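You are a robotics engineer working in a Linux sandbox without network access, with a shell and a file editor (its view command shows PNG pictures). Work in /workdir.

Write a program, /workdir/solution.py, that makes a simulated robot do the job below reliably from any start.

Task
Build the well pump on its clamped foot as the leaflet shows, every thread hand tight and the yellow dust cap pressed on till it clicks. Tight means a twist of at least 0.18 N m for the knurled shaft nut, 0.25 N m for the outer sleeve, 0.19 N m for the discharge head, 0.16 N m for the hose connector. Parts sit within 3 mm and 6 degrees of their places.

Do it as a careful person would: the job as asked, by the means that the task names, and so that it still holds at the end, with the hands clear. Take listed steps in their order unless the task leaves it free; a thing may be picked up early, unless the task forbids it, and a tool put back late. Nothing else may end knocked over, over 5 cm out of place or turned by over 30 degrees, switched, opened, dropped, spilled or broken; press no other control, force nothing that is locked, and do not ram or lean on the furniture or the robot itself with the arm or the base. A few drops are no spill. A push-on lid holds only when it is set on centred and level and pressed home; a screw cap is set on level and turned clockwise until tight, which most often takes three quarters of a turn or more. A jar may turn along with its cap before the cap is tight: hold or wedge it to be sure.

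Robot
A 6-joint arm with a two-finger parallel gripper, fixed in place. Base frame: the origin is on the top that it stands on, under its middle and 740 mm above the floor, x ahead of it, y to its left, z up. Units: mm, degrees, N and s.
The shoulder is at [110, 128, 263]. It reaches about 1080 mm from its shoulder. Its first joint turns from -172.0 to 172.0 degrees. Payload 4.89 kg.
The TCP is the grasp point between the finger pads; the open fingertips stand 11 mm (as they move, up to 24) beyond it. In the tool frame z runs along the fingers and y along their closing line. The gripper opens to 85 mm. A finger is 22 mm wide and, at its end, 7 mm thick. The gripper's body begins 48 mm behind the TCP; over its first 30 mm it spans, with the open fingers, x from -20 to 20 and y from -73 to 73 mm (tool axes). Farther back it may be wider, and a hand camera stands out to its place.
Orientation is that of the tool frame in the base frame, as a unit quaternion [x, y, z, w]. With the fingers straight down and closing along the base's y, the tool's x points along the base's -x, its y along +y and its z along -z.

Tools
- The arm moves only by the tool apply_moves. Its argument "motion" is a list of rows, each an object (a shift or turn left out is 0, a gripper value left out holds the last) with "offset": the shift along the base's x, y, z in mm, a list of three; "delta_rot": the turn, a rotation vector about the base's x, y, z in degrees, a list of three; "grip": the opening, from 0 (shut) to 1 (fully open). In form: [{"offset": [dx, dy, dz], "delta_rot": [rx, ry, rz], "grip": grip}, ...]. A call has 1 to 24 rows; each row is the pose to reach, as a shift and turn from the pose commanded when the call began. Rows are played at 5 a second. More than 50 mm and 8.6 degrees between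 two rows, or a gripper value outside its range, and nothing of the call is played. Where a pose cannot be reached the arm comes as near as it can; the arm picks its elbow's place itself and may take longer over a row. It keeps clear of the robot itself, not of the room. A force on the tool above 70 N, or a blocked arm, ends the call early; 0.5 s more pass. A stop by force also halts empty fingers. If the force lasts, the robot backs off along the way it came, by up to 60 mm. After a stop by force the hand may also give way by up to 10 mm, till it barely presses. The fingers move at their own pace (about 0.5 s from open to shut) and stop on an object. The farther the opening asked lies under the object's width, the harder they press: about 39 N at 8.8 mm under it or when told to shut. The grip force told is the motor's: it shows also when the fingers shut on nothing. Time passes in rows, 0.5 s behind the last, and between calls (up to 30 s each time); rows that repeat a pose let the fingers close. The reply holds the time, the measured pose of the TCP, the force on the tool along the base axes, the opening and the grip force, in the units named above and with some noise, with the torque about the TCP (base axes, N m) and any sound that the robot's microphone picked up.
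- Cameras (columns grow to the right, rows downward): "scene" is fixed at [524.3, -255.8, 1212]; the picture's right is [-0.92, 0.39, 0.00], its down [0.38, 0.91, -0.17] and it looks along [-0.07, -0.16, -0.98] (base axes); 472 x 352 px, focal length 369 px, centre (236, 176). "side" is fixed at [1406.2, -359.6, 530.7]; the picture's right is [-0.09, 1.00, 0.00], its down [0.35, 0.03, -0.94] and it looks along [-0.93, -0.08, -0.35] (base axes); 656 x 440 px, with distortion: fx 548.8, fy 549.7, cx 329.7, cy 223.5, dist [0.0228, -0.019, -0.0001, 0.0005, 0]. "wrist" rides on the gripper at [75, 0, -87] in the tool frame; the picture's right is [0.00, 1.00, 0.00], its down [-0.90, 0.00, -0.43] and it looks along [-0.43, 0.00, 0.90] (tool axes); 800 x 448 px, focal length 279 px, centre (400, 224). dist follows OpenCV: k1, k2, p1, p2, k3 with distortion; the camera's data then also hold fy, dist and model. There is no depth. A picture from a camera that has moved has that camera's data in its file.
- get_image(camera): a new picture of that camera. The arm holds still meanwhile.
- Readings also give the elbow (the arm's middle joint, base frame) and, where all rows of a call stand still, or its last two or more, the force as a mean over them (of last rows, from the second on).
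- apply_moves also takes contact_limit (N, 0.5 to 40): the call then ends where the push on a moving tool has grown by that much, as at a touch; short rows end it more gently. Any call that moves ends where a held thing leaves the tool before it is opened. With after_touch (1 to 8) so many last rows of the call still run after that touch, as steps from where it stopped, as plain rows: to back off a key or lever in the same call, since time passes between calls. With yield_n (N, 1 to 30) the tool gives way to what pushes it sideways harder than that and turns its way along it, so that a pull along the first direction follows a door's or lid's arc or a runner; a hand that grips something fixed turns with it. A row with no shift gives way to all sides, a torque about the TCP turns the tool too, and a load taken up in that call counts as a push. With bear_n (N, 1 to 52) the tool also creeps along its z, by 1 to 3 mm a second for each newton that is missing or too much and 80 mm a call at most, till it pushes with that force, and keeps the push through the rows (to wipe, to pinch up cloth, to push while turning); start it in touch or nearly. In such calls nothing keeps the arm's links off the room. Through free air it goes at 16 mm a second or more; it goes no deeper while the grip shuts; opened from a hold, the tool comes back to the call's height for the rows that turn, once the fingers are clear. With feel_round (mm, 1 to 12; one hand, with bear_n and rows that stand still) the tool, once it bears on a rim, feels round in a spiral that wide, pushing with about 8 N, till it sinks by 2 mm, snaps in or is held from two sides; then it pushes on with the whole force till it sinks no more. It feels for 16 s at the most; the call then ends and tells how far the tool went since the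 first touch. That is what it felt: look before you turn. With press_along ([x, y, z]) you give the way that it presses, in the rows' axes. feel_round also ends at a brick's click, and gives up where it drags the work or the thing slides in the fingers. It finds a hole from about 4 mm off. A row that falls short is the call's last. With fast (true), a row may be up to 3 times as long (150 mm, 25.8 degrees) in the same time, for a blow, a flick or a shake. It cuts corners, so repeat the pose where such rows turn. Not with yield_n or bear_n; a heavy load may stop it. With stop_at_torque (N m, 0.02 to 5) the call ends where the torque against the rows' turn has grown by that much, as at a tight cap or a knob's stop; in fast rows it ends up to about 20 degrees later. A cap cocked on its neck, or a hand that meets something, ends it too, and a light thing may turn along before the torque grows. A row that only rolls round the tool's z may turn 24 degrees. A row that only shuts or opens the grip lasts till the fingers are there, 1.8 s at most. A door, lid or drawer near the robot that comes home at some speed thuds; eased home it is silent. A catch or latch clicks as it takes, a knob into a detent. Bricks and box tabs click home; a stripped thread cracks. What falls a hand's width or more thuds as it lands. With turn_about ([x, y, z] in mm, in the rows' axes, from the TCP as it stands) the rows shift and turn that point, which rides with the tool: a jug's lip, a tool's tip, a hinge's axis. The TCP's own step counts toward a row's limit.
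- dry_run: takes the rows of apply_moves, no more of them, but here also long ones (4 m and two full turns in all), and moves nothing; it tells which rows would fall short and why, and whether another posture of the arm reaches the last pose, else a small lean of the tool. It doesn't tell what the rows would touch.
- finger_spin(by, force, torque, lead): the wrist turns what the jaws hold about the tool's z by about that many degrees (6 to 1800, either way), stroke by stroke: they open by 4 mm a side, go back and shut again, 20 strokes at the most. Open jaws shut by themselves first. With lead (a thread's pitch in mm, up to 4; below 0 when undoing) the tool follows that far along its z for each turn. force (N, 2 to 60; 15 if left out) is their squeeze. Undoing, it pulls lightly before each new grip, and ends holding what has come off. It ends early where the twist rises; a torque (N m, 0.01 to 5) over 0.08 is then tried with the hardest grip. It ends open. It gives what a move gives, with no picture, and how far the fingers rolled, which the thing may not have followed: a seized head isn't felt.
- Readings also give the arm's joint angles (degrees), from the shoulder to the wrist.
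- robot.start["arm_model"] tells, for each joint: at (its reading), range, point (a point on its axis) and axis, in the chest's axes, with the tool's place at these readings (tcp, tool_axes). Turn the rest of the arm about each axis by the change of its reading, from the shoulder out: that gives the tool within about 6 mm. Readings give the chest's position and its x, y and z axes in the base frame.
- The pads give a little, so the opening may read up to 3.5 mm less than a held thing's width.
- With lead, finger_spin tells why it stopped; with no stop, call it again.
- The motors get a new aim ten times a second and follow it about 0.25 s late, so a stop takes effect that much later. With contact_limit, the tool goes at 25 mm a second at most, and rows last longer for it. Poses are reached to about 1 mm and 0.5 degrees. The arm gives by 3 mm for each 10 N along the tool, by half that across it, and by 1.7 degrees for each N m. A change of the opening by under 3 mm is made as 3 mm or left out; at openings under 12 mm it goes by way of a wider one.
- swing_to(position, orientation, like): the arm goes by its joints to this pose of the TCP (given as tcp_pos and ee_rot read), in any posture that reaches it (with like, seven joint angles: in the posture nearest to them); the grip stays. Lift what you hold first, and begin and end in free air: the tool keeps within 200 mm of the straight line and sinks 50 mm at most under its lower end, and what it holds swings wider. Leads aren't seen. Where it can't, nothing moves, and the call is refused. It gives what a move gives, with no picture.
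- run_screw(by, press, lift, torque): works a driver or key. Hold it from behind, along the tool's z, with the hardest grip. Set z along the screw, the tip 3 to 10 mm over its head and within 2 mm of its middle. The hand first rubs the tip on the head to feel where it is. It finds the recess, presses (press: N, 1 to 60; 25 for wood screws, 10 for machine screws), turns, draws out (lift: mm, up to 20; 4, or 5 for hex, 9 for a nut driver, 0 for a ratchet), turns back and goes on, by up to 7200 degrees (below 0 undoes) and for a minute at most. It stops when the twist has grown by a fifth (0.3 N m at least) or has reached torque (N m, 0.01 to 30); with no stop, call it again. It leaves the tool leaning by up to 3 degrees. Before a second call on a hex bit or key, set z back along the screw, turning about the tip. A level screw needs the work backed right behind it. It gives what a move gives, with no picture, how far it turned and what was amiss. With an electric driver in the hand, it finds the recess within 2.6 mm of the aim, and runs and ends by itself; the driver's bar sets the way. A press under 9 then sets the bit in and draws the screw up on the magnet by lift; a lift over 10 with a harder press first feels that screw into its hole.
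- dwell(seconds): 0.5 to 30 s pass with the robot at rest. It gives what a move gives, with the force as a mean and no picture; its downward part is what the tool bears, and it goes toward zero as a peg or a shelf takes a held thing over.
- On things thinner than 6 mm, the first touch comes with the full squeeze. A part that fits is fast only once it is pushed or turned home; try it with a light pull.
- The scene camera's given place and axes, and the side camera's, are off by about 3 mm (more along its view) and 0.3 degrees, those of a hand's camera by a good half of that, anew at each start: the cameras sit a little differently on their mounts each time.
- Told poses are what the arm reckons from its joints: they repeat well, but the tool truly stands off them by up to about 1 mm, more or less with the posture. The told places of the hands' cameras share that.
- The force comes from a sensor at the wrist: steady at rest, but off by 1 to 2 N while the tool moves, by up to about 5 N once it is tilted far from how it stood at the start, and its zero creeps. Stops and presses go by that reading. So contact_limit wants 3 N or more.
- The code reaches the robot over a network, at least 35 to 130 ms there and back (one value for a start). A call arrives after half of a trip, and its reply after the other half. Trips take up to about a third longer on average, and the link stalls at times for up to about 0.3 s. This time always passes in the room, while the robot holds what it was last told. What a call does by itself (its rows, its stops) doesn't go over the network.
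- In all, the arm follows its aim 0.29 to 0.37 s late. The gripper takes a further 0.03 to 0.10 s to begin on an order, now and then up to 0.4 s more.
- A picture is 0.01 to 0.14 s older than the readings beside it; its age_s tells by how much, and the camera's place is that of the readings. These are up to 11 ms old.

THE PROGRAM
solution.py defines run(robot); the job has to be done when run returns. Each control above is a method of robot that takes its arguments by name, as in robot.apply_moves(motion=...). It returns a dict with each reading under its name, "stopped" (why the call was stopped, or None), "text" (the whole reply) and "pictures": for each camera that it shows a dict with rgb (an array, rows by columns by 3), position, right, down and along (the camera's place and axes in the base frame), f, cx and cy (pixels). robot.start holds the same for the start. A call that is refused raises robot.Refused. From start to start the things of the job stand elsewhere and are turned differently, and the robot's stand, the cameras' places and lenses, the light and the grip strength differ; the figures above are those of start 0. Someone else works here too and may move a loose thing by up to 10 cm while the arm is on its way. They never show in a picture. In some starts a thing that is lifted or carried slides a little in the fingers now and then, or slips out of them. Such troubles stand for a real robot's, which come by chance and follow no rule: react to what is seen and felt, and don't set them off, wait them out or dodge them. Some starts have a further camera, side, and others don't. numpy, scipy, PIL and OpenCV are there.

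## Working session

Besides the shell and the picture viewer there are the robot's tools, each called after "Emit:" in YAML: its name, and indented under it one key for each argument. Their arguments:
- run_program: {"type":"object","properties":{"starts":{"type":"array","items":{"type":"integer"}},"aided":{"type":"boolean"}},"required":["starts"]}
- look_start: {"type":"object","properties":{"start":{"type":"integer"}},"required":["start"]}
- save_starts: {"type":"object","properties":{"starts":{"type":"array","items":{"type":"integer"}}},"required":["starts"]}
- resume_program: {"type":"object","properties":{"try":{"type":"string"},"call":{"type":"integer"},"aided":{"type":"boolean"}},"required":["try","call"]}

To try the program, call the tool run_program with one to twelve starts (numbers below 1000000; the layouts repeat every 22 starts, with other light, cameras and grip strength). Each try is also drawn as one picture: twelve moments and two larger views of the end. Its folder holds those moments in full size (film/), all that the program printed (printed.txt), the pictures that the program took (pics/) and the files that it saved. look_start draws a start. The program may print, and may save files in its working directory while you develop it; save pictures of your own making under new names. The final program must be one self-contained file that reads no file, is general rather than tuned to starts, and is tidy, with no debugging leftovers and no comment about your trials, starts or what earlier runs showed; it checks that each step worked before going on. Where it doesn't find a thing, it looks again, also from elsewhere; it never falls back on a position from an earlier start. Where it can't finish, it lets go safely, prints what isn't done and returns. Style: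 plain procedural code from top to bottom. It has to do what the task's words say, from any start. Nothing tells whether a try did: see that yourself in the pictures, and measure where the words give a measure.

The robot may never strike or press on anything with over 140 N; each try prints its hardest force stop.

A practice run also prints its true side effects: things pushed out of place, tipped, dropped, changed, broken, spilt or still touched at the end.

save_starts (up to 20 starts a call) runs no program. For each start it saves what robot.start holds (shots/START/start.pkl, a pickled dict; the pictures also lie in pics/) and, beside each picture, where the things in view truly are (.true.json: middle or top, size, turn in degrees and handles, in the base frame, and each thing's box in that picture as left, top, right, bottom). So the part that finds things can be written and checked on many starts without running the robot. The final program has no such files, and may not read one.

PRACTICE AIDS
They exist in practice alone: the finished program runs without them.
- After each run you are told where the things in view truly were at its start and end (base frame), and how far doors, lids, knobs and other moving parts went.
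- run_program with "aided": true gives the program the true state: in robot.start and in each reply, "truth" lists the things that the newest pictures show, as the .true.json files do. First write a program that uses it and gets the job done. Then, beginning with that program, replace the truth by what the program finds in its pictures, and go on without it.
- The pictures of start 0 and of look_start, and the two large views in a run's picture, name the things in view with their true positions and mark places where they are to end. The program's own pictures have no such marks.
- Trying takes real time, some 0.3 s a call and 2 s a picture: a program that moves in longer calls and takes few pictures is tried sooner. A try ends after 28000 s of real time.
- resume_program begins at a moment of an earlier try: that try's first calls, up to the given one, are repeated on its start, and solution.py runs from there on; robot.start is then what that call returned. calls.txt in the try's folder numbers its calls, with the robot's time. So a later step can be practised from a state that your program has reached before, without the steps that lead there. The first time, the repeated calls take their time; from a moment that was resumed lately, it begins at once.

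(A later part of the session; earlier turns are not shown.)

```bash
cd /workdir && cat src/44_survey.py src/46_fallen.py src/50_grasp.py
```

```text
# ---------------------------------------------------------------- looking about

LOOK_DISTANCE = 235


def scenery_at(leaflet):
    """The leaflet on its stand and the partition behind it, as solids."""
    half, tall = LEAFLET_SIZE
    sheet = compose(leaflet, (np.zeros(3), turn([-LEAFLET_LEAN, 0, 0])))
    return [box(sheet, (-half - 8, -8, 0), (half + 8, 100, tall + 8)), box(leaflet, (-1200, 170, 0), (1200, 340, 450))]


def snap(cell):
    play(cell, [cell.aim] * 2)
    reply = cell.robot.get_image(camera="wrist")
    cell.truth = reply.get("truth", [])  #DBG
    view = as_view(reply["pictures"]["wrist"])
    view.camera = compose(view.told, cell.camera_error)
    return view


def viewpoints(cell, place, yaws, leans):
    """Tool poses that bring the hand camera to this place, best first."""
    balls, solids, found = hand_balls(85), all_solids(cell), []
    for lean in leans:
        for yaw in yaws:
            axes = hand_rotation(yaw, lean)
            pose = place - axes @ cell.mount[0], axes
            room = room_at(pose, balls, solids)
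            if room > 12:
                roll = abs(arm_joints(pose)[5] - cell.reply["joint angles"][-1])
                found.append((min(room, 30) - roll / 20 - abs(lean - leans[0]), pose))
    return [pose for score, pose in sorted(found, key=lambda entry: -entry[0])]


def look_from(cell, place, yaws, leans):
    """A picture with the hand camera at this place; None if the arm can't get it there."""
    for pose in viewpoints(cell, place, yaws, leans)[:12:2]:
        if travel(cell, pose, 85):
            return snap(cell)
    return None


def survey_views(cell, columns, rows):
    """Pictures from above the bench, at these distances beside the parts' middle and before the leaflet."""
    origin, axes = cell.leaflet
    along, across = (cell.middle - origin) @ axes[:, 0], bearing(axes[:, 1])
    if (cell.aim[0] - cell.middle) @ axes[:, 0] > 0:
        columns = columns[::-1]
    views = []
    for k, column in enumerate(columns):
        for row in rows[::(-1) ** k]:
            for share in (1, 0.75, 0.5):
                place = origin + axes @ [along + column * share, -row, 450]
                view = look_from(cell, place, (across, across + 180), (-10, -25))
                if view is not None:
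                    views.append(view)
                    break
    return views


def calibrate(cell):
    """Look at the foot's dark seal from all sides, to fix both the shaft's place and how the hand camera sits."""
    seal, seen = (55, 10, 1), []
    over = cell.foot[0] + UP * (55 + LOOK_DISTANCE)
    yaws = [yaw for yaw in np.arange(-150, 151, 10) + bearing(over - SHOULDER) if viewpoints(cell, over, (yaw,), (-25,))]
    for k, yaw in enumerate(yaws[::max(1, (len(yaws) - 1) // 5)]):
        view = (look_from(cell, over + heading(yaw + 90) * 40 * (-1) ** k, (yaw,), (-25,))
                or look_from(cell, over, (yaw,), (-25,)))
        if view is not None:
            pose, radius, share = fit_rim(view, cell.foot, seal, (4.5, 3.0, 1.5, 0.9))
            if share > 0.4:
                seen.append((view, project(view, pose[0] + UP * 55)))
    if len(seen) < 3:
        return False

    def misses(guess):
        gaps = []
        for view, pixel in seen:
            view.camera = compose(view.told, (guess[2:5], turn(guess[5:])))
            gaps += list((on_level(view, pixel, 55)[:2] - guess[:2]) / 0.3)
        return np.concatenate([gaps, guess[2:5] / 1.7, guess[5:] / 0.17])

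    best = least_squares(misses, np.concatenate([cell.foot[0][:2], np.zeros(6)])).x
    log('calib', best, 'res', misses(best)[:-6] * .3)  #DBG
    cell.camera_error = best[2:5], turn(best[5:])
    cell.foot = standing_at(best[0], best[1], bearing(cell.foot[1][:, 0]))
    return np.abs(misses(best)).max() < 6


def take_stock(cell, widely=False):
    """Survey the bench for the parts still to be fitted, more widely if some don't show."""
    cell.views = []
    for columns, rows in (((-330, 0, 330), (140, 350)), ((-560, -170, 170, 560), (60, 250, 440))):
        cell.views += survey_views(cell, columns, rows)
        if not cell.views or cell.foot is None and not find_foot(cell, cell.views):
            continue
        for view in cell.views:
            view.camera = compose(view.told, cell.camera_error)
        cell.parts, cell.mat = find_parts(cell, cell.views), mat_places(cell, cell.views)
        versus(cell)  #DBG
        if len(cell.parts) == len(cell.steps) and not widely:
            return
    if not cell.views:
        raise Unfinished("the arm finds no way to look over the bench")
    if cell.foot is None:
        raise Unfinished("the pump's foot wasn't found")


def find_foot(cell, views):
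    for score, spot in sightings(views, FOOT_MARKS, bench_places(cell, 5), 3, range(0, 180, 15)):
        log('foot', score, spot)  #DBG
        cell.foot = standing_at(*spot)
        if score > 0.65 and calibrate(cell):
            return True
    cell.foot = None
    return False


def is_there(view, part):
    """Bring a part's place up to date from a close picture; False if it doesn't show where it was."""
    middle = middle_of(part)
    spot = np.array([middle[0], middle[1], bearing(part.pose[1][:, 2])])
    marks = part.kind.upright_marks if stands(part) else part.kind.marks
    nudges = grid(np.arange(-9, 9.1, 1), np.arange(-9, 9.1, 1), (0,))
    scores = likeness([view], marks, spot + nudges)
    part.score = scores.max()  #DBG
    if scores.max() < 0.66:
        return False
    part.pose = shifted(part.pose, np.average(nudges, axis=0, weights=np.exp(60 * (scores - scores.max()))))
    return True


def inspect(cell, part, yaws):
    """Look straight down on a part and fix its pose. False if it, or a thing near it, is no longer where it was."""
    middle = middle_of(part)
    place = middle * [1, 1, 2] + UP * LOOK_DISTANCE
    view = look_from(cell, place, yaws, (-25,))
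    for aside in [np.zeros(3)] + [heading(way) * length for length in (50, 90) for way in range(0, 360, 45)]:
        view = view or look_from(cell, place + aside, range(0, 360, 15), (-25, -10, -35, 5))
    if view is None or not is_there(view, part):
        log('not there', part.kind.name, view is None, getattr(part, 'score', 0))  #DBG
        return False
    if stands(part):
        part.pose, radius, share = fit_rim(view, standing_at(*part.pose[0][:2]), part.kind.rim)
        log('rim', part.pose[0] - middle, radius - part.kind.rim[1], share)  #DBG
    else:
        part.pose, share = fit_lying(view, part)
    for other in cell.parts:
        column, row = project(view, middle_of(other))
        plain = np.linalg.norm(middle_of(other) - middle) < 170 and 40 < row < 215
        if other is not part and other.settled and plain and not hidden(cell, view, other) and not is_there(view, other):
            log('neighbour gone', other.kind.name, other.score, middle_of(other))  #DBG
            cell.doubt = True
    return share > 0.35


def hidden(cell, view, part):
    """Whether something may stand between the camera and a part."""
    sight = ball_row(middle_of(part), view.camera[0], part.kind.outline[0][0])
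    return clearance(sight[sight[:, 2] > 45], all_solids(cell, part)) < 5


def open_cell(robot):
    """Take in the bench from the first pictures and lift the hand clear of whatever it starts beside."""
    cell = SimpleNamespace(robot=robot, held=None, foot=None, parts=[], steps=list(STEPS), dropped=set(), missed=[],
                           doubt=False, clicks=0, pump=[(36, 0, 22), (26, 0, 55), (5.8, 0, 137), (4, 0, 152)],
                           camera_error=(np.zeros(3), np.eye(3)))
    note(cell, robot.start)
    cell.aim = cell.tool
    scene, wrist = as_view(robot.start["pictures"]["scene"]), as_view(robot.start["pictures"]["wrist"])
    cell.mount = compose(inverse(cell.tool), wrist.told)
    cell.middle = np.median(loose_things(scene), axis=0)
    cell.leaflet = find_leaflet([scene, wrist], cell.middle)
    cell.scenery = scenery_at(cell.leaflet)
    play(cell, [raised(cell.aim, height) for height in np.linspace(cell.aim[0][2], 520, 10)], 85)
    swing = turn(UP * wrap(bearing(cell.middle - SHOULDER) - bearing(cell.aim[0] - SHOULDER)))
    play(cell, swing_between(cell.aim, (SHOULDER + swing @ (cell.aim[0] - SHOULDER), swing @ cell.aim[1])))
    return cell

# ---------------------------------------------------------------- parts that have fallen

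def bulk_of(kind):
    """The radius of the ball round a part's middle that holds it."""
    return np.hypot(max(radius for radius, low, high in kind.outline), kind.height / 2)


def close_up(view, middle, reach):
    """What a picture shows within this reach of a place, as a small picture of its own."""
    zoom = 70 * np.linalg.norm(middle - view.camera[0]) / (reach * view.focal[0])
    shift = 70 - zoom * project(view, middle)
    rgb = cv2.warpAffine(view.rgb, np.column_stack([np.eye(2) * zoom, shift]), (141, 141), borderValue=tuple(MAT_COLOUR))
    return SimpleNamespace(rgb=rgb, camera=view.camera, focal=view.focal * zoom, centre=view.centre * zoom + shift)


def patch_of(view, kind):
    """The pixels that have a kind's colour, in light or in shade, and those that they surround."""
    shaded = np.maximum(tints(view)[kind.colour], colours(1.7 * view.rgb)[kind.colour])
    near = ndimage.binary_dilation(shaded > 0.4, iterations=8) & (tints(view)["mat"] < 0.5) & (tints(view)["steel"] < 0.5)
    return ndimage.binary_fill_holes((shaded > 0.4) | near)


def hulls_of(outline):
    return [np.vstack([circles(low, radius), circles(high, radius)]) for radius, low, high in outline]


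def cover_of(view, hulls, pose):
    """The pixels that a thing in this pose covers."""
    mask = np.zeros(view.rgb.shape[:2], np.uint8)
    for ends in hulls:
        pixels = np.clip(project(view, pose[0] + ends @ pose[1].T), -2000, 2000)
        cv2.fillConvexPoly(mask, cv2.convexHull((pixels * 16).astype(np.int32)), 1, shift=4)
    return mask > 0


def open_to_view(cell, view, part):
    """The pixels that neither the pump nor any other part covers, nor the foot's plate if it has the part's colour."""
    things = [(hulls_of(other.kind.outline), other.pose) for other in cell.parts if other is not part]
    plate = [grid((-62, 62), (-47, 47), (0, 10)), grid((-54, 54), (-14, 14), (10, 23))] if part.kind.colour == "steel" else []
    return ~np.any([cover_of(view, *thing) for thing in things + [(hulls_of(cell.pump) + plate, cell.foot)]], axis=0)


def fit_outline(cell, views, part):
    """The pose near a part's rough one in which it covers its colour in all these views, and how well it does."""
    kind, rough, hulls = part.kind, middle_of(part), hulls_of(part.kind.outline)
    spots = rough * [1, 1, 0] + grid(np.arange(-36, 37, 3), np.arange(-36, 37, 3), np.arange(5, 15 + bulk_of(kind), 3))
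    depths = 0
    for view in [close_up(view, rough, 1.3 * bulk_of(kind) + 50) for view in views]:
        depth = ndimage.distance_transform_edt(patch_of(view, kind) & open_to_view(cell, view, part))
        depths += sample(view, np.sqrt(depth).astype(np.float32), spots)
    middle = spots[np.argmax(depths - np.linalg.norm(spots - rough, axis=1) / 30)]
    views = [close_up(view, middle, 1.5 * bulk_of(kind) + 8) for view in views]
    worths = [np.where(patch_of(view, kind), 1, -0.3 - 0.4 * tints(view)["mat"]) * open_to_view(cell, view, part)
              for view in views]

    def pose_of(guess, axes):
        axes = axes @ turn([4 * guess[3], 4 * guess[4], 0])
        place = (middle + guess[:3] - axes[:, 2] * kind.height / 2) * [1, 1, 0]
        return place + UP * (abs(guess[2]) - np.min(np.vstack(hulls) @ axes[2])), axes

    def cost(guess, axes):
        pose = pose_of(guess, axes)
        covered = sum(worth[cover_of(view, hulls, pose)].sum() for view, worth in zip(views, worths))
        return -covered * (1 + 0.02 * (abs(pose[1][2, 2]) > 0.999) - 0.005 * abs(guess[2]))

    fits = [(0, np.zeros(5), turn(heading(yaw) * tilt))
            for tilt in range(0, 181, 30) for yaw in range(0, 360, 30 if tilt % 180 else 360)]
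    for count, tries, stride in ((len(fits), 70, 5), (12, 250, 3)):
        results = [(minimize(cost, guess, (axes,), "Nelder-Mead",
                             options=dict(maxfev=tries, initial_simplex=guess + stride * np.eye(6, 5, -1))), axes)
                   for _, guess, axes in fits[:count]]
        fits = sorted([(result.fun, result.x, axes) for result, axes in results], key=lambda fit: fit[0])
    pose, matches = pose_of(*fits[0][1:]), []
    for view, worth in zip(views, worths):
        cover = cover_of(view, hulls, pose)
        near = ndimage.binary_dilation(cover, iterations=10)
        matches.append(np.sum(cover & (worth > 0)) / max(1, np.sum(cover & (worth < 0) | near & (worth > 0))))
    return pose, np.median(matches)


def end_for_end(part):
    return compose(part.pose, (UP * part.kind.height, turn([180, 0, 0])))


def taken_the_wrong_way(views, part):
    """Whether the pattern on its ends, which its outline can't tell apart, shows a part's pose to be end for end."""
    if isinstance(part.kind.ends, str):
        return part.kind.ends == "alike" and tilt_of(part) > 90
    inner, outer, strong, on_upper = part.kind.ends
    across = np.arange(-outer, outer + 0.1, 0.5)
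    points, strengths = grid(across, across, (0,)), []
    ring = np.abs(np.linalg.norm(points, axis=1) - (inner + outer) / 2) <= (outer - inner) / 2
    for place, axes in (end_for_end(part), part.pose):
        facing = [unit(place - view.camera[0]) @ axes[:, 2] for view in views]
        view = views[np.argmax(facing)]
        shades = np.log(sample(view, view.rgb, place + points @ axes.T).mean(axis=1) + 10).reshape(len(across), -1)
        pattern = 2 * ndimage.gaussian_gradient_magnitude(shades, 1.5).ravel()[ring].mean()
        strengths.append(pattern if max(facing) > 0.3 else strong)
    log('  ends', np.array(strengths) * 100)  #DBG
    return (strengths[0] > strengths[1]) != on_upper


def views_round(cell, part):
    """Pictures of a part from above, and slanting ones from three sides."""
    middle, height = middle_of(part), 200 + 2 * bulk_of(part.kind)
    views = [look_from(cell, middle * [1, 1, 0] + UP * (height + 20), range(0, 360, 15), (-25, -10))]
    for side in range(0, 360, 120):
        for way in (side, side + 40, side - 40):
            place = middle * [1, 1, 0] + (heading(way) * 0.65 + UP) * height
            sight = ball_row(middle, place, 15)
            if clearance(sight[sight[:, 2] > 60], fixed_solids(cell)) > 5:
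                views.append(look_from(cell, place, range(way - 90, way + 91, 15), (-35, -25, -45)))
                if views[-1] is not None:
                    break
    return [view for view in views if view is not None]


def examine(cell, part):
    """Fix the pose of a part that may lie any way up. False if it isn't there."""
    for _ in range(2):
        before, views = middle_of(part), views_round(cell, part)
        if len(views) < 2:
            return False
        record_look(cell, part, views)  #DBG
        part.pose, match = fit_outline(cell, views, part)
        if match < 0.3 or np.linalg.norm((middle_of(part) - before)[:2]) < 30:
            break
    if taken_the_wrong_way(views, part):
        part.pose = end_for_end(part)
    middle = middle_of(part)
    log('EXAMINED', part.kind.name, middle, 'tilt', tilt_of(part), 'low', lowest_of(part), 'match', match, len(views)); tru_near(cell, part)  #DBG
    if lowest_of(part) < 3 and tilt_of(part) < 7:
        part.pose, part.settled = standing_at(*middle[:2]), True
    elif lowest_of(part) < 5 and abs(tilt_of(part) - 90) < 12 and part.kind is SLEEVE:
        part.pose, part.settled = part_at(part.kind, (*middle[:2], bearing(part.pose[1][:, 2]))).pose, True
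    return match > 0.55


def search_for(cell, kind):
    """Examine the patches of a kind's colour that the last survey left unexplained. True if one is such a part."""
    part, views = SimpleNamespace(kind=kind), []
    for view in cell.views:
        unexplained = ndimage.binary_erosion(open_to_view(cell, view, part), iterations=2) * tints(view)[kind.colour]
        views.append(SimpleNamespace(**{**vars(view), "tints": {"own": unexplained, "other": 1 - unexplained}}))
    places, height = bench_places(cell, 5), 0.55 * bulk_of(kind)
    for solid in ROBOT_STAND + cell.scenery:
        places = places[distance_to(places + UP * 5, solid) > 4]
    marks = [("own", circles(height, 0.2 * height, 0.5 * height)), ("other", circles(height, 2 * height + 10))]
    for score, spot in sightings(views, marks, places, 4):
        log('candidate', score, spot)  #DBG
        part.pose, part.settled = standing_at(*spot), False
        if score > 0.55 and examine(cell, part):
            part.score = score  #DBG
            cell.parts.append(part)
            return True
    return False

# ---------------------------------------------------------------- choosing a grasp

def grasp_pose(part, yaw, lean, slide, short):
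    """The tool's pose for gripping a part, and the part's width there.

    On a part that doesn't stand, the grasp may slide along its axis from the usual place and stop short of the usual depth.
    """
    axes = hand_rotation(yaw, lean)
    if not stands(part):
        width, along, depth = part.kind.side_grip
        tips = part.pose[0] + part.pose[1][:, 2] * (along + slide) + axes[:, 2] * depth
        tips[2] = max(tips[2], max(0, lowest_of(part)) + 1.5 + 11 * abs(axes[2, 0]))
        return (tips - axes[:, 2] * (fingertip(width) + short), axes), width
    width, low = part.kind.grip
    side = 1 if lean <= 0 else -1
    corner = part.pose[0] + UP * low + heading(yaw) * side * 11 * np.cos(np.radians(2 * lean))
    return (corner - axes @ [-11 * side, 0, fingertip(width)], axes), width


def grasp_options(cell, part, leans, yaws, slides=(0,)):
    """The grasps of a part that have room and haven't just failed, best first."""
    solids, options = all_solids(cell, part), []
    for lean, yaw, slide, short in grid(leans, yaws, slides, (0,) if part.settled else (0, 4, 8)):
        pose, width = grasp_pose(part, yaw, lean, slide, short)
        gap = min(85, width + 14)
        balls = hand_balls(gap)
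        if room_at(pose, balls, solids) < 3 or any(len(line_between(pose, missed, 8, 4)) == 1 for missed in cell.missed[-3:]):
            continue
        for back in (UP, -pose[1][:, 2]):
            above = shifted(pose, back * 45 / back[2] ** 0.5)
            room = min(room_at(step, balls, solids) for step in line_between(above, pose, 12, 8) + [above])
            if room >= 3:
                score = min(room, 20) - abs(arm_joints(pose)[5]) / 40 - abs(lean - leans[0]) / 3 - abs(slide) / 5 - 3 * short
                options.append(SimpleNamespace(pose=pose, above=above, width=width, gap=gap, yaw=yaw, lean=lean, score=score))
                break
    return sorted(options, key=lambda option: -option.score)


def way_out(cell):
    """Poses that lift the part just gripped: straight up, or first a little aside where something overhangs it."""
    solids, balls = all_solids(cell), carried_balls(cell.gap, cell.held)

    def way(aside):
        low, high = shifted(cell.aim, UP * 7), shifted(cell.aim, aside + UP * 50)
        return ([low] + line_between(low, shifted(low, aside), 10, 8) if aside.any() else []) + line_between(
            shifted(low, aside), high, 15, 8)

    def merit(aside):
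        rooms = [min(room_at(pose, balls, solids), 8) for pose in way(aside)]
        return min(rooms[-3:]) + 0.5 * min(rooms) - np.linalg.norm(aside) / 20

    asides = [np.zeros(3)] + [heading(angle) * length for length in (15, 30, 45) for angle in range(0, 360, 30)]
    return way(asides[0] if merit(asides[0]) > 8 else max(asides, key=merit))
```

```bash
cd /workdir && cat src/55_handle.py
```

```text
# ---------------------------------------------------------------- picking up and putting down

ALL_YAWS = range(0, 360, 10)


def held_pose(cell):
    return compose(cell.tool, cell.held.in_hand)


def tool_for(part, pose):
    return compose(pose, inverse(part.in_hand))


def holding(cell):
    return cell.held is not None and abs(cell.gap - cell.held.width) < 4


def pick_up(cell, part, grasps):
    """Grip a part with the best of these grasps that the arm gets to, and lift it a little. False if that failed."""
    for grasp in grasps[:6]:
        log('PICK', part.kind.name, part.pose[0], grasp.yaw, grasp.lean, grasp.score)  #DBG
        if travel(cell, grasp.above, grasp.gap):
            break
        cell.missed.append(grasp.pose)
    else:
        return False
    if feel_toward(cell, grasp.pose, 6):
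        set_gap(cell, max(0, grasp.width - 12))
        if abs(cell.gap - grasp.width) < 3.5 and (not stands(part) or note_grip(cell, part, grasp)):
            part.in_hand = compose(inverse(cell.tool), part.pose)
            part.width, part.open_gap, part.lean = cell.gap, grasp.gap, grasp.lean
            cell.held = part
            play(cell, way_out(cell))
            return holding(cell)
        brief(cell, 'bad grip')  #DBG
        set_gap(cell, grasp.gap)
    cell.missed.append(grasp.pose)
    glide(cell, grasp.above, step=20)
    return False


def note_grip(cell, part, grasp):
    """See how an upright part sits in the shut fingers. False if it doesn't show there."""
    view = snap(cell)
    seen, radius, share = fit_rim(view, part.pose, part.kind.rim)
    shift, closing = seen[0] - part.pose[0], cell.tool[1][:, 1]
    log('  grip', shift @ turn(UP * grasp.yaw), radius - part.kind.rim[1], share, cell.gap, cell.reply['finger_force'], 'y', (seen[0] - cell.tool[0]) @ closing)  #DBG
    true_in_hand(cell, part, view, 'grip')  #DBG
    if grasp.lean > -15:
        shift = closing * (shift @ closing)
    yaw = corner_bearing(view, seen[0] + UP * 10, 5.6)[0] if part.kind is IMPELLER else 0
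    part.pose = standing_at(*(part.pose[0] + shift)[:2], yaw)
    return share > 0.2


def release(cell):
    part, cell.held = cell.held, None
    set_gap(cell, part.open_gap)


def room_for(cell, poses):
    """How well the hand can bring the held part to all these poses and open there; under 1 if it can't."""
    part = cell.held
    tools = [tool_for(part, pose) for pose in poses]
    room = min(room_at(tool, hand_balls(part.open_gap), all_solids(cell, part)) for tool in tools)
    return room if room < 1 else min(room, 15) + 12 - abs(arm_joints(tools[0])[5]) / 15


def free_places(cell, part):
    """Bare places on the mat within easy reach, the roomiest first."""
    places, on_mat = cell.mat
    room = np.min([distance_to(places + UP * z, solid) for solid in all_solids(cell, part) for z in (10, 120)], axis=0)
    merit = np.minimum(room, 170) + 400 * on_mat - np.abs(np.linalg.norm((places - SHOULDER)[:, :2], axis=1) - 540) / 6
    merit -= np.linalg.norm(places - cell.foot[0], axis=1) / 8 + 3 * np.maximum(0, np.abs(bearing((places - SHOULDER).T)) - 70)
    return places[np.argsort(-merit)][:12]


def put_down(cell, poses_at):
    """Set the held part on a bare place, in the best of the poses that poses_at gives for that place."""
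    part = cell.held
    for place in free_places(cell, part):
        merit, pose = max([(room_for(cell, (pose, shifted(pose, UP * 40))), pose) for pose in poses_at(place)],
                          key=lambda entry: entry[0], default=(0, None))
        if merit > 4 and travel(cell, tool_for(part, shifted(pose, UP * 30))):
            log('PUT', place, merit, 'tilt', np.degrees(np.arccos(np.clip(pose[1][2, 2], -1, 1))))  #DBG
            feel_toward(cell, tool_for(part, shifted(pose, -UP * 12)), 5)
            part.pose = pose
            part.settled = part.settled and (stands(part) or part.kind is SLEEVE)
            release(cell)
            back = -cell.aim[1][:, 2] if cell.aim[1][2, 2] > -0.75 else UP
            glide(cell, shifted(cell.aim, back * 50), step=20)
            return True
        if not holding(cell):
            return False
    return False


def resting_poses(part, place, lean):
    """The poses in which a held part touches the mat at this place, with the hand at this lean."""
    poses = []
    for yaw in range(0, 360, 15):
        axes = hand_rotation(yaw, lean) @ part.in_hand[1]
        lowest = np.min(part_balls(part.kind)[:, :3] @ axes[2])
        poses.append((place - axes[:, 2] * [1, 1, 0] * part.kind.height / 2 - UP * lowest, axes))
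    return poses


def tilt_to_lose(part):
    """How far to turn a part toward upright at one go: all the way, or till it lies if the hand can't lean that much."""
    tilt = tilt_of(part)
    return tilt if tilt <= part.kind.steepest + 66 else tilt - 105


def raising_grasps(cell, part, yaws):
    """Grasps of a lying or fallen part from its upper end, with which the hand can turn it toward upright."""
    tilt = tilt_to_lose(part)
    leans = [lean for lean in range(-70, 36, 5) if lean <= part.kind.steepest - tilt + 1]
    return grasp_options(cell, part, sorted(leans, key=lambda lean: abs(lean + tilt / 2))[:7], yaws)


def handy_poses(cell, poses):
    """Those of the held part's poses from which it can be stood up best."""
    trials = [SimpleNamespace(kind=cell.held.kind, pose=pose, settled=True) for pose in poses]
    if stands(trials[0]):
        return poses
    merits = [max([grasp.score for grasp in raising_grasps(cell, trial, (bearing(trial.pose[1][:, 2]),))], default=-20)
              for trial in trials]
    return [pose for pose, merit in zip(poses, merits) if merit > max(max(merits) - 6, -20)]


def put_back(cell):
    """Set the held part down on the mat the way up that it was."""
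    part = cell.held
    return (put_down(cell, lambda place: handy_poses(cell, resting_poses(part, place, part.lean)))
            or holding(cell) and put_down(cell, lambda place: resting_poses(part, place, part.lean)))


def put_upright(cell):
    """Set the held part down as nearly upright as the hand can; a flat part falls the rest of the way."""
    part = cell.held
    upright = wrap(np.degrees(np.arctan2(-part.in_hand[1][0, 2], -part.in_hand[1][2, 2])) - 90) + 90
    ideal = upright - tilt_of(part) + tilt_to_lose(part)
    leans = [ideal] if part.kind is SLEEVE else sorted({min(ideal, lean) for lean in (60, 55, 50, 45)}, reverse=True)
    return any(holding(cell) and put_down(cell, lambda place: resting_poses(part, place, lean)) for lean in leans)


def stand_up(cell, part):
    """Turn a lying or fallen part toward upright, or first lay it where the hand can get at its upper end."""
    top, flat = bearing(part.pose[1][:, 2]), abs(tilt_of(part) - 90) > 68
    grasps = raising_grasps(cell, part, ALL_YAWS if flat else (top,))
    if grasps and (part.settled or part.kind is not SLEEVE):
        return pick_up(cell, part, grasps) and put_upright(cell)
    grasps = grasp_options(cell, part, sorted(range(-45, 46, 5), key=abs), range(0, 360, 20) if flat else (top, top + 180),
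                           (0, -20, -42, 20) if part.kind is SLEEVE else (0,))
    return pick_up(cell, part, grasps) and put_back(cell)


def fetch(cell, step):
    """Pick up a part for this step, held as the step needs it. False if things aren't as they were last seen."""
    for _ in range(8):
        if not any(part.kind is step.kind for part in cell.parts) and not (cell.surveyed and search_for(cell, step.kind)):
            return False
        parts = sorted([part for part in cell.parts if part.kind is step.kind],
                       key=lambda part: np.linalg.norm(part.pose[0] - cell.foot[0]))
        choices = ((part, grasp_options(cell, part, step.leans, ALL_YAWS)) for part in parts if stands(part))
        part, grasps = next((choice for choice in choices if choice[1]), (parts[0], []))
        if not part.settled and not examine(cell, part):
            forget(cell, part)
            continue
        if part.settled and not inspect(cell, part, [grasp.yaw for grasp in grasps[:1]]):
            return False
        if cell.doubt and not cell.surveyed:
            return False
        if not stands(part):
            if not stand_up(cell, part):
                return False
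            continue
        yaws = [grasp.yaw for grasp in grasps[:1]]
        grasps = grasp_options(cell, part, step.leans, yaws) or grasp_options(cell, part, step.leans, ALL_YAWS)
        if grasps:
            return pick_up(cell, part, grasps)
        grasps = grasp_options(cell, part, (-10, 0, -20, 15, -30, 30, -45, 45), ALL_YAWS)
        if not (pick_up(cell, part, grasps) and put_back(cell)):
            return False
    return False
```

```bash
cd /workdir && cat src/60_fit.py ex/dbg.py ex/drop2.py ex/drop4.py
```

```text
# ---------------------------------------------------------------- fitting the parts

def pump_top(cell):
    return max(stretch[2] for stretch in cell.pump)


def on_axis(cell, height, axes):
    return cell.foot[0] + UP * height, axes


def bring_over(cell, step):
    """Hold the part over the pump, on its axis. False if it didn't get there."""
    part, hover = cell.held, pump_top(cell) + 16
    part.aim = max([cell.foot[1] @ turn(UP * spin) for spin in range(0, 360, 60 if step.kind is IMPELLER else 15)],
                   key=lambda axes: room_for(cell, [on_axis(cell, height, axes) for height in (step.seat, hover)]))
    goal = tool_for(part, on_axis(cell, hover, part.aim))
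    arrived = travel(cell, goal) and glide(cell, goal) and holding(cell)
    return arrived


def lower_to(cell, height, limit, slack):
    """Lower the held part to about this height, feeling round for the way in where it catches."""
    for _ in range(4):
        before = held_pose(cell)[0][2]
        feel_toward(cell, shifted(cell.aim, UP * (height - 4 - compose(cell.aim, cell.held.in_hand)[0][2])), limit)
        if holding(cell) and held_pose(cell)[0][2] > height + slack:
            play(cell, [cell.aim] * 2, bear_n=8, feel_round=2.5, press_along=[0, 0, -1])
            brief(cell, 'felt round')  #DBG
        if not holding(cell) or held_pose(cell)[0][2] < height + slack or before - held_pose(cell)[0][2] < 1:
            break
    return holding(cell) and held_pose(cell)[0][2] < height + slack


def rise(cell, margin=18):
    """Go straight up till the fingertips, and what they hold, are above the pump."""
    for _ in range(3):
        balls = moved_balls(carried_balls(cell.gap, cell.held), cell.aim)
        lacking = pump_top(cell) + margin - np.min(balls[:, 2] - balls[:, 3])
        if glide(cell, shifted(cell.aim, UP * max(0, lacking)), step=25):
            return


def leave_on_pump(cell, step):
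    forget(cell, cell.held)
    release(cell)
    cell.pump = cell.pump + [(radius, low + step.seat, high + step.seat) for radius, low, high in step.kind.outline]


def strike_from_pump(cell, part):
    cell.pump = cell.pump[:-len(part.kind.outline)]


def reach_for(cell, part, height):
    """Bring the open fingers round a part that is on the pump with its lower end at this height."""
    goal = tool_for(part, on_axis(cell, height, part.aim))
    if np.linalg.norm(goal[0] - cell.aim[0]) > 12 or abs(cell.gap - part.open_gap) > 12:
        rise(cell)
        glide(cell, shifted(goal, UP * (cell.aim[0][2] - goal[0][2])), part.open_gap)
        feel_toward(cell, goal, 8)
    else:
        glide(cell, goal, part.open_gap)


def take_back(cell, part):
    """Grip the part between the fingers, which didn't sit right, to lift it off the pump again."""
    set_gap(cell, max(0, part.width - 12))
    cell.held = part
    if not holding(cell):
        cell.held = None
        raise Unfinished(f"the {part.kind.name} doesn't sit right and can't be taken off")
    strike_from_pump(cell, part)
    cell.parts.append(part)


def feel_top(cell, step, margin=18):
    """How far above its due height the fingertips, on either side of the pump's axis, meet the part fitted last."""
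    lean = -30 if step.leans is ASLANT else 0
    axes = hand_rotation(bearing(cell.aim[1][:, 1]) - 90, lean)
    tips = axes @ [-11 if lean else 0, 0, fingertip(step.feeler)]
    cell.due = cell.foot[0] + UP * (step.seat + step.kind.height) - tips, axes
    rise(cell, margin)
    glide(cell, shifted(cell.due, UP * (pump_top(cell) + margin - step.seat - step.kind.height)), step.feeler, step=20)
    feel_toward(cell, shifted(cell.due, -UP * 5), 4)
    log('  top', proud(cell))  #DBG
    return proud(cell)


def proud(cell):
    return cell.tool[0][2] - cell.due[0][2]


def press(cell, most):
    """Push straight down, step by step, up to this force or till something clicks in."""
    clicks = cell.clicks
    for _ in range(70):
        if cell.force[2] > most or cell.clicks > clicks:
            break
        play(cell, [shifted(cell.aim, -UP * np.clip((most - cell.force[2]) / 15, 0.8, 2.5))])
    log('  pressed', proud(cell), cell.force, cell.clicks)  #DBG


def set_on(cell, step):
    """Bring the held part down onto the pump as far as it goes, and let go of it there. False if it isn't on."""
    cell.clicks = 0
    if not (bring_over(cell, step) and lower_to(cell, step.entered, step.push, step.slack)):
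        return not holding(cell) and over_pump(cell) and fell_into_place(cell, step)
    if step.finish is press_home:
        feel_toward(cell, shifted(cell.aim, UP * (step.seat - 3 - held_pose(cell)[0][2])), 25)
        brief(cell, 'pushed')  #DBG
        cell.foot = shifted(cell.foot, np.clip(held_pose(cell)[0] - cell.foot[0], -1.5, 1.5) * [0.35, 0.35, 0])
    leave_on_pump(cell, step)
    return True


def over_pump(cell):
    return cell.foot is not None and np.linalg.norm((cell.tool[0] - cell.foot[0])[:2]) < 60


def fell_into_place(cell, step):
    """Feel whether a part that slipped out over the pump sits as if it had been set on."""
    part = cell.held
    log('LOST OVER PUMP', part.kind.name)  #DBG
    leave_on_pump(cell, step)
    height = step.seat + feel_top(cell, step, 22 + part.kind.height)
    if height < step.seat - 1.6:
        cell.dropped.add(part.kind.name)
        strike_from_pump(cell, part)
    elif height > step.entered + step.slack:
        reach_for(cell, part, height)
        take_back(cell, part)
    return step.seat - 1.6 <= height <= step.entered + step.slack


def press_home(cell, step, part):
    """Press a part that is tight on the shaft to its seat with the fingertips. One that stays proud is taken off."""
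    feel_top(cell, step)
    press(cell, 35)
    if proud(cell) > 0.6:
        press(cell, 55)
    height = step.seat + proud(cell)
    if height < step.seat + 1.5:
        return True
    reach_for(cell, part, height)
    take_back(cell, part)
    return False


def twist_reading(cell, count):
    """The mean clockwise twist that the hand gives, as the wrist reads it."""
    readings = []
    for _ in range(count):
        readings.append(cell.reply["ft_torque"][2])
        note(cell, cell.robot.dwell(seconds=0.5))
    return np.mean(readings)


def tighten(cell, width, twist):
    """Grip hard and turn clockwise, degree by degree, up to this twist or till the fingers slip. Gives the twist reached."""
    open_gap, zero = cell.gap, twist_reading(cell, 8)
    set_gap(cell, max(0, width - 14))
    readings = []
    while len(readings) < 40 and sum(readings[-3:]) < 3 * twist and max(readings, default=0) < twist + 0.2:
        play(cell, [(cell.aim[0], turn(-UP * (0.6 if len(readings) < 3 else 1.3)) @ cell.aim[1])])
        readings.append(cell.reply["ft_torque"][2] - zero)
    reached = np.mean(readings[-15:]) if len(readings) == 40 else max(np.mean(readings[-3:]), readings[-1] - 0.15)
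    log('  twist', np.array(readings), reached, zero, cell.gap)  #DBG
    set_gap(cell, open_gap)
    return reached


def spin(cell, by, **options):
    """Turn what the fingers are round, stroke by stroke. Gives how many turns they rolled."""
    note(cell, cell.robot.finger_spin(by=by, **options))
    cell.aim = cell.tool
    brief(cell, 'spin')  #DBG
    return abs(cell.reply.get("fingers rolled", by)) / 360


def run_down(cell, step, part, height):
    """Spin a threaded part down from this height till it resists."""
    left = (height - step.seat) / step.pitch
    while left > -1.5:
        reach_for(cell, part, step.seat + max(0, left) * step.pitch)
        left -= max(0.2, spin(cell, 360 if left < 2 else 720, lead=step.pitch, torque=step.spin, force=15))
        if cell.reply["stopped"]:
            break
    reach_for(cell, part, step.seat + max(0, left) * step.pitch)


def screw_home(cell, step, part):
    """Run a threaded part down and make it hand tight. One that jams is undone and taken off."""
    height = step.entered
    for _ in range(3):
        run_down(cell, step, part, height)
        on_flats = step.kind is CONNECTOR and go_to_flats(cell, step)
        tight = tighten(cell, 32 if on_flats else part.width, step.twist) >= step.least + 0.015
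        height = step.seat + feel_top(cell, step)
        if tight and height < step.seat + 2.2:
            return True
        if tight:
            break
    reach_for(cell, part, height)
    spin(cell, -min(1800, 360 * (max(0, step.entered - height) / step.pitch + 1)), lead=-step.pitch, force=40)
    take_back(cell, part)
    return False


def go_to_flats(cell, step):
    """Bring the open fingers beside two flats of the connector's hexagon. False if they stay at its barb."""
    barb, gap, yaw = cell.aim, cell.gap, bearing(cell.aim[1][:, 1]) - 90
    rise(cell)
    view = look_from(cell, cell.foot[0] + UP * (pump_top(cell) + 160), (yaw, yaw - 30, yaw + 30), (-25, -10))
    grip = barb
    if view is not None:
        corner, plain = corner_bearing(view, cell.foot[0] + UP * (step.seat + 20), 17.3, (1, 0, -1))
        log('  flats', corner, plain); tru(cell, CONNECTOR.name)  #DBG
        grip, gap = (cell.foot[0] + UP * (step.seat + 11 + fingertip(32)), hand_rotation(yaw + wrap(corner - yaw, 60))), 52
    if travel(cell, shifted(grip, UP * 50), gap):
        feel_toward(cell, grip, 8)
    return view is not None


def snap_home(cell, step, part):
    """Press the cap on till it clicks. If it doesn't, it is taken off."""
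    feel_top(cell, step)
    press(cell, 25 if cell.clicks else 56)
    height = step.seat + proud(cell)
    if cell.clicks and height < step.seat + 2:
        return True
    reach_for(cell, part, height)
    take_back(cell, part)
    return False


# ---------------------------------------------------------------- the job

def step_for(kind, seat, leans, feeler, finish=None, **more):
    """One step of the leaflet.

    seat: the height of the fitted part's lower end; entered, slack: how low it goes freely, and how much may lack
    leans: how the hand may lean as it carries the part; push: the force that counts as touching down
    feeler: the opening at which the fingertips meet the part's top; finish: what brings it home once it is set on
    pitch, spin: its thread, and the twist that ends running it down; twist, least: the twist aimed at and the one asked
    """
    usual = dict(entered=seat, slack={None: 2, press_home: 6, screw_home: 4.5, snap_home: 2}[finish], push=6)
    return SimpleNamespace(kind=kind, seat=seat, leans=leans, feeler=feeler, finish=finish, **{**usual, **more})


ASLANT, STRAIGHT = (-25, -35, -45), (0,)
STAGES = [(step_for(IMPELLER, 57 + 17 * stage, ASLANT, 20, press_home, entered=128, push=12),
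           step_for(BOWL, 54 + 17 * stage, ASLANT, 36)) for stage in range(4)]
STEPS = [step_for(RING, 22, ASLANT, 56),
         *[step for stage in STAGES for step in stage],
         step_for(SPIDER, 122, ASLANT, 44),
         step_for(BUSH, 124.5, ASLANT, 13, press_home, entered=129, push=10),
         step_for(NUT, 142, STRAIGHT, 12, screw_home, entered=150.5, pitch=1.25, spin=0.2, twist=0.27, least=0.18),
         step_for(SLEEVE, 44, STRAIGHT, 50, screw_home, entered=50, pitch=1.5, spin=0.35, twist=0.4, least=0.25),
         step_for(HEAD, 158.7, STRAIGHT, 28, screw_home, entered=163, push=8, pitch=1.5, spin=0.25, twist=0.3, least=0.19),
         step_for(POPPET, 173.5, STRAIGHT, 0, push=12),
         step_for(CONNECTOR, 186, STRAIGHT, 12, screw_home, entered=191, pitch=1.5, spin=0.15, twist=0.29, least=0.16),
         step_for(CAP, 214.5, STRAIGHT, 0, snap_home, entered=216)]


def fit(cell, step):
    """Fit the held part. False if it isn't in its place."""
    part = cell.held
    return set_on(cell, step) and (step.finish is None or step.finish(cell, step, part))


def clear_hand(cell):
    """After something didn't work: lift the hand and set down what it holds. True if all parts' places are still known."""
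    if holding(cell) and over_pump(cell):
        rise(cell)
    if holding(cell) and put_back(cell):
        return True
    if holding(cell):
        raise Unfinished(f"there is no place to set the {cell.held.kind.name} down")
    if cell.held is not None:
        log('LOST', cell.held.kind.name)  #DBG
        cell.dropped.add(cell.held.kind.name)
        forget(cell, cell.held)
        release(cell)
    if over_pump(cell):
        rise(cell)
    set_gap(cell, 85)
    return False


def carry_out(cell, step):
    cell.surveyed = False
    for attempt in range(10):
        cell.doubt = False
        if fetch(cell, step) and fit(cell, step):
            rise(cell)
            return
        log('RETRY')  #DBG
        if attempt >= 2:
            cell.dropped.add(step.kind.name)
        if not clear_hand(cell):
            take_stock(cell, widely=attempt >= 3)
            cell.surveyed = True
    raise Unfinished(f"the {step.kind.name} couldn't be fitted")


def stand_clear(cell):
    """Let go, on the bench if something is still held, and lift the hand away."""
    if holding(cell) and over_pump(cell):
        rise(cell)
        glide(cell, shifted(cell.aim, unit((SHOULDER - cell.aim[0]) * [1, 1, 0]) * 150))
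    if holding(cell) and not put_back(cell):
        feel_toward(cell, shifted(cell.aim, -UP * cell.aim[0][2]), 5)
    cell.held = None
    set_gap(cell, min(85, cell.gap + 14))
    if over_pump(cell):
        rise(cell)
    glide(cell, raised(cell.aim, 400))


def run(robot):
    cell = open_cell(robot)
    build(cell)


def build(cell):
    robot = cell.robot
    try:
        if not cell.parts:  #DBG
         take_stock(cell)
        while cell.steps:
            carry_out(cell, cell.steps[0])
            cell.steps.pop(0)
            save_state(cell)  #DBG
        print("The pump is built.")
    except (Unfinished, robot.Refused) as reason:
        print(f"Stopped: {reason}. Not fitted:", ", ".join(step.kind.name for step in cell.steps))
    stand_clear(cell)
np.set_printoptions(precision=2,suppress=True,linewidth=200)
VERB=[0]
def log(*a): print(*[round(float(x),2) if isinstance(x,(float,np.floating)) else x for x in a])
def short(s): 
    import re
    return re.sub(r'stopped in row \d+: |; the commanded pose.*','',s or '').replace('the force on the tool changed by as much as was asked','TOUCH')
def brief(cell,tag=''):
    r=cell.reply
    ex=[l for l in r['text'].split('\n') if l.split(':')[0] not in ('t','tcp_pos','ee_rot','contact_force','ft_torque','finger_gap','finger_force','joint angles','elbow','chest position','chest axes',"joints allow a turn about the tool's z of") and not l.startswith('stopped in')]
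    h=getattr(cell,'held',None)
    b='' if h is None or cell.foot is None else 'part %s'%(compose(cell.tool,h.in_hand)[0]-cell.foot[0]).round(1)
    print('  ',tag,'t',r['t'],b or r['tcp_pos'],'F',r['contact_force'],'g',r['finger_gap'],r['finger_force'],short(r['stopped']),[e for e in ex if not e.startswith(('mean f','stops so','strokes','stopped: '))] or '')
def log_move(cell,options):
    if VERB[0] or cell.reply['stopped'] or 'out of reach' in cell.reply['text'] or 'sound' in cell.reply['text'] or 'heard' in cell.reply['text']: brief(cell,str(options) if options else '')
def versus(cell):
    T=cell.robot.start.get('truth',[])
    out=[]
    for p in cell.parts:
        C=[np.array(t['centre'][:2]) for t in T if t['name']==p.kind.name]
        d=min([np.linalg.norm(c-middle_of(p)[:2]) for c in C],default=-1)
        out.append('%s %.2f/%.0f'%(p.kind.name.split()[-1][:3],p.score,d))
    log(len(out),*out)
def tru(cell,name):
    for t in getattr(cell,'truth',[]):
        if t['name']==name and np.linalg.norm((t['centre']-cell.foot[0])[:2])<30: log('   truth',t['centre'],t['foot_top_z'],t['yaw'],t['tilt'])
def true_in_hand(cell,part,view,tag):
    import pickle
    T=[t for t in getattr(cell,'truth',[]) if t['name']==part.kind.name]
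    pickle.dump(dict(tag=tag,name=part.kind.name,tool=cell.tool,told=view.told,camera=view.camera,pose=part.pose,in_hand=getattr(part,'in_hand',None),truth=T,t=cell.reply['t'],gap=cell.gap),open('inhand.pkl','ab'))
    if T:
        t=min(T,key=lambda t:np.linalg.norm(t['centre']-cell.tool[0]))
        log('   true',(t['centre']-cell.tool[0])@cell.tool[1],'tilt',t['tilt'],'yaw',t['yaw'],'off axis',(t['centre']-cell.foot[0])[:2] if np.linalg.norm((t['centre']-cell.foot[0])[:2])<20 else '')
def save_state(cell):
    import pickle
    d={k:v for k,v in vars(cell).items() if k not in('robot','steps','reply','views')}
    d['left']=len(cell.steps)
    pickle.dump(d,open('state%02d.pkl'%(17-len(cell.steps)),'wb'))
    log('== DONE',17-len(cell.steps),'t',cell.reply['t'])
def load_state(robot,path):
    import pickle
    d=pickle.load(open(path,'rb')); cell=SimpleNamespace(**d,robot=robot,steps=STEPS[17-d['left']:])
    for p in cell.parts: p.kind=[k for k in KINDS if k.name==p.kind.name][0]
    cell.clicks=0; note(cell,robot.start)
    return cell
def record_look(cell,part,views):
    import pickle
    pickle.dump(dict(tag='ex',name=part.kind.name,truth=None,middle=middle_of(part),top=None,views=[SimpleNamespace(**{k:(v.astype(np.float16) if k=='rgb' else v) for k,v in vars(w).items() if k!='tints'}) for w in views],pose=part.pose,others=[(o.kind.name,o.pose) for o in cell.parts if o is not part],foot=cell.foot,scenery=cell.scenery,pump=cell.pump),open('looks.pkl','ab'))
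def tru_near(cell,part):
    for t in getattr(cell,'truth',[]):
        if t['name']==part.kind.name and np.linalg.norm((t['centre']-middle_of(part))[:2])<30: log('   truth',t['centre'],t['tilt'])

RNG=[None]
def let_fall(cell,step,where=None):
    """dev only: open the fingers somewhere on the way to the pump"""
    part=cell.held; rng=RNG[0]; hover=pump_top(cell)+16
    part.aim = max([cell.foot[1] @ turn(UP * spin) for spin in range(0,360,60)],key=lambda axes: room_for(cell, [on_axis(cell, h, axes) for h in (step.seat,hover)]))
    goal=tool_for(part,on_axis(cell,hover,part.aim))
    route=find_route(cell.aim,goal,carried_balls(cell.gap,part),all_solids(cell,part))
    if route is None: return False
    if where=='over':
        play(cell,route); glide(cell,goal); k=0; route=[cell.aim]*3
    else:
        far=[i for i,p in enumerate(route) if np.linalg.norm((p[0]-cell.foot[0])[:2])>70]
        k=int(rng.choice(far)) if far else 0
        if k>3: play(cell,route[:k-3]); route=route[k-3:]; k=3
    rows=[{"offset": (place - cell.aim[0]).tolist(), "delta_rot": turn_between(cell.aim[1], axes).tolist(),"grip":float(max(0,part.width-12)/85 if i<k else min(1,(part.width+10)/85))} for i,(place, axes) in enumerate(route[:k+2])]
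    note(cell,cell.robot.apply_moves(motion=rows)); cell.aim=cell.tool
    note(cell,cell.robot.dwell(seconds=1)); set_gap(cell,max(0,part.width-12))
    at=compose(route[min(k,len(route)-1)],part.in_hand)[0]
    T=[t for t in cell.robot.get_image(camera='scene').get('truth',[]) if t['name']==part.kind.name and all(np.linalg.norm((t['centre']-middle_of(o))[:2])>15 for o in cell.parts if o is not part and o.kind is part.kind)]
    print('DROP',part.kind.name,'from',at.round(0),[(t['centre'],t['tilt']) for t in T[:1]])
    return True

_bring_over=bring_over; DONE=set()
def bring_over(cell,step):
    if RNG[0] is None: RNG[0]=np.random.default_rng(int(abs(cell.foot[0][0])*10)+SEED)
    n=len(cell.steps)
    if n not in DONE:
        DONE.add(n); u=RNG[0].random(); p=0.22 if step.kind in (IMPELLER,BOWL) else 0.6
        if u<p and let_fall(cell,step,'over' if u<p*OVER else None): return False
    return _bring_over(cell,step)
_fetch=fetch
def fetch(cell,step):
    if cell.reply['t']>3300: raise Unfinished('test too long')
    return _fetch(cell,step)
def run(robot):
    build(open_cell(robot)); print(' '*3000)
SEED=1; OVER=0.5
```

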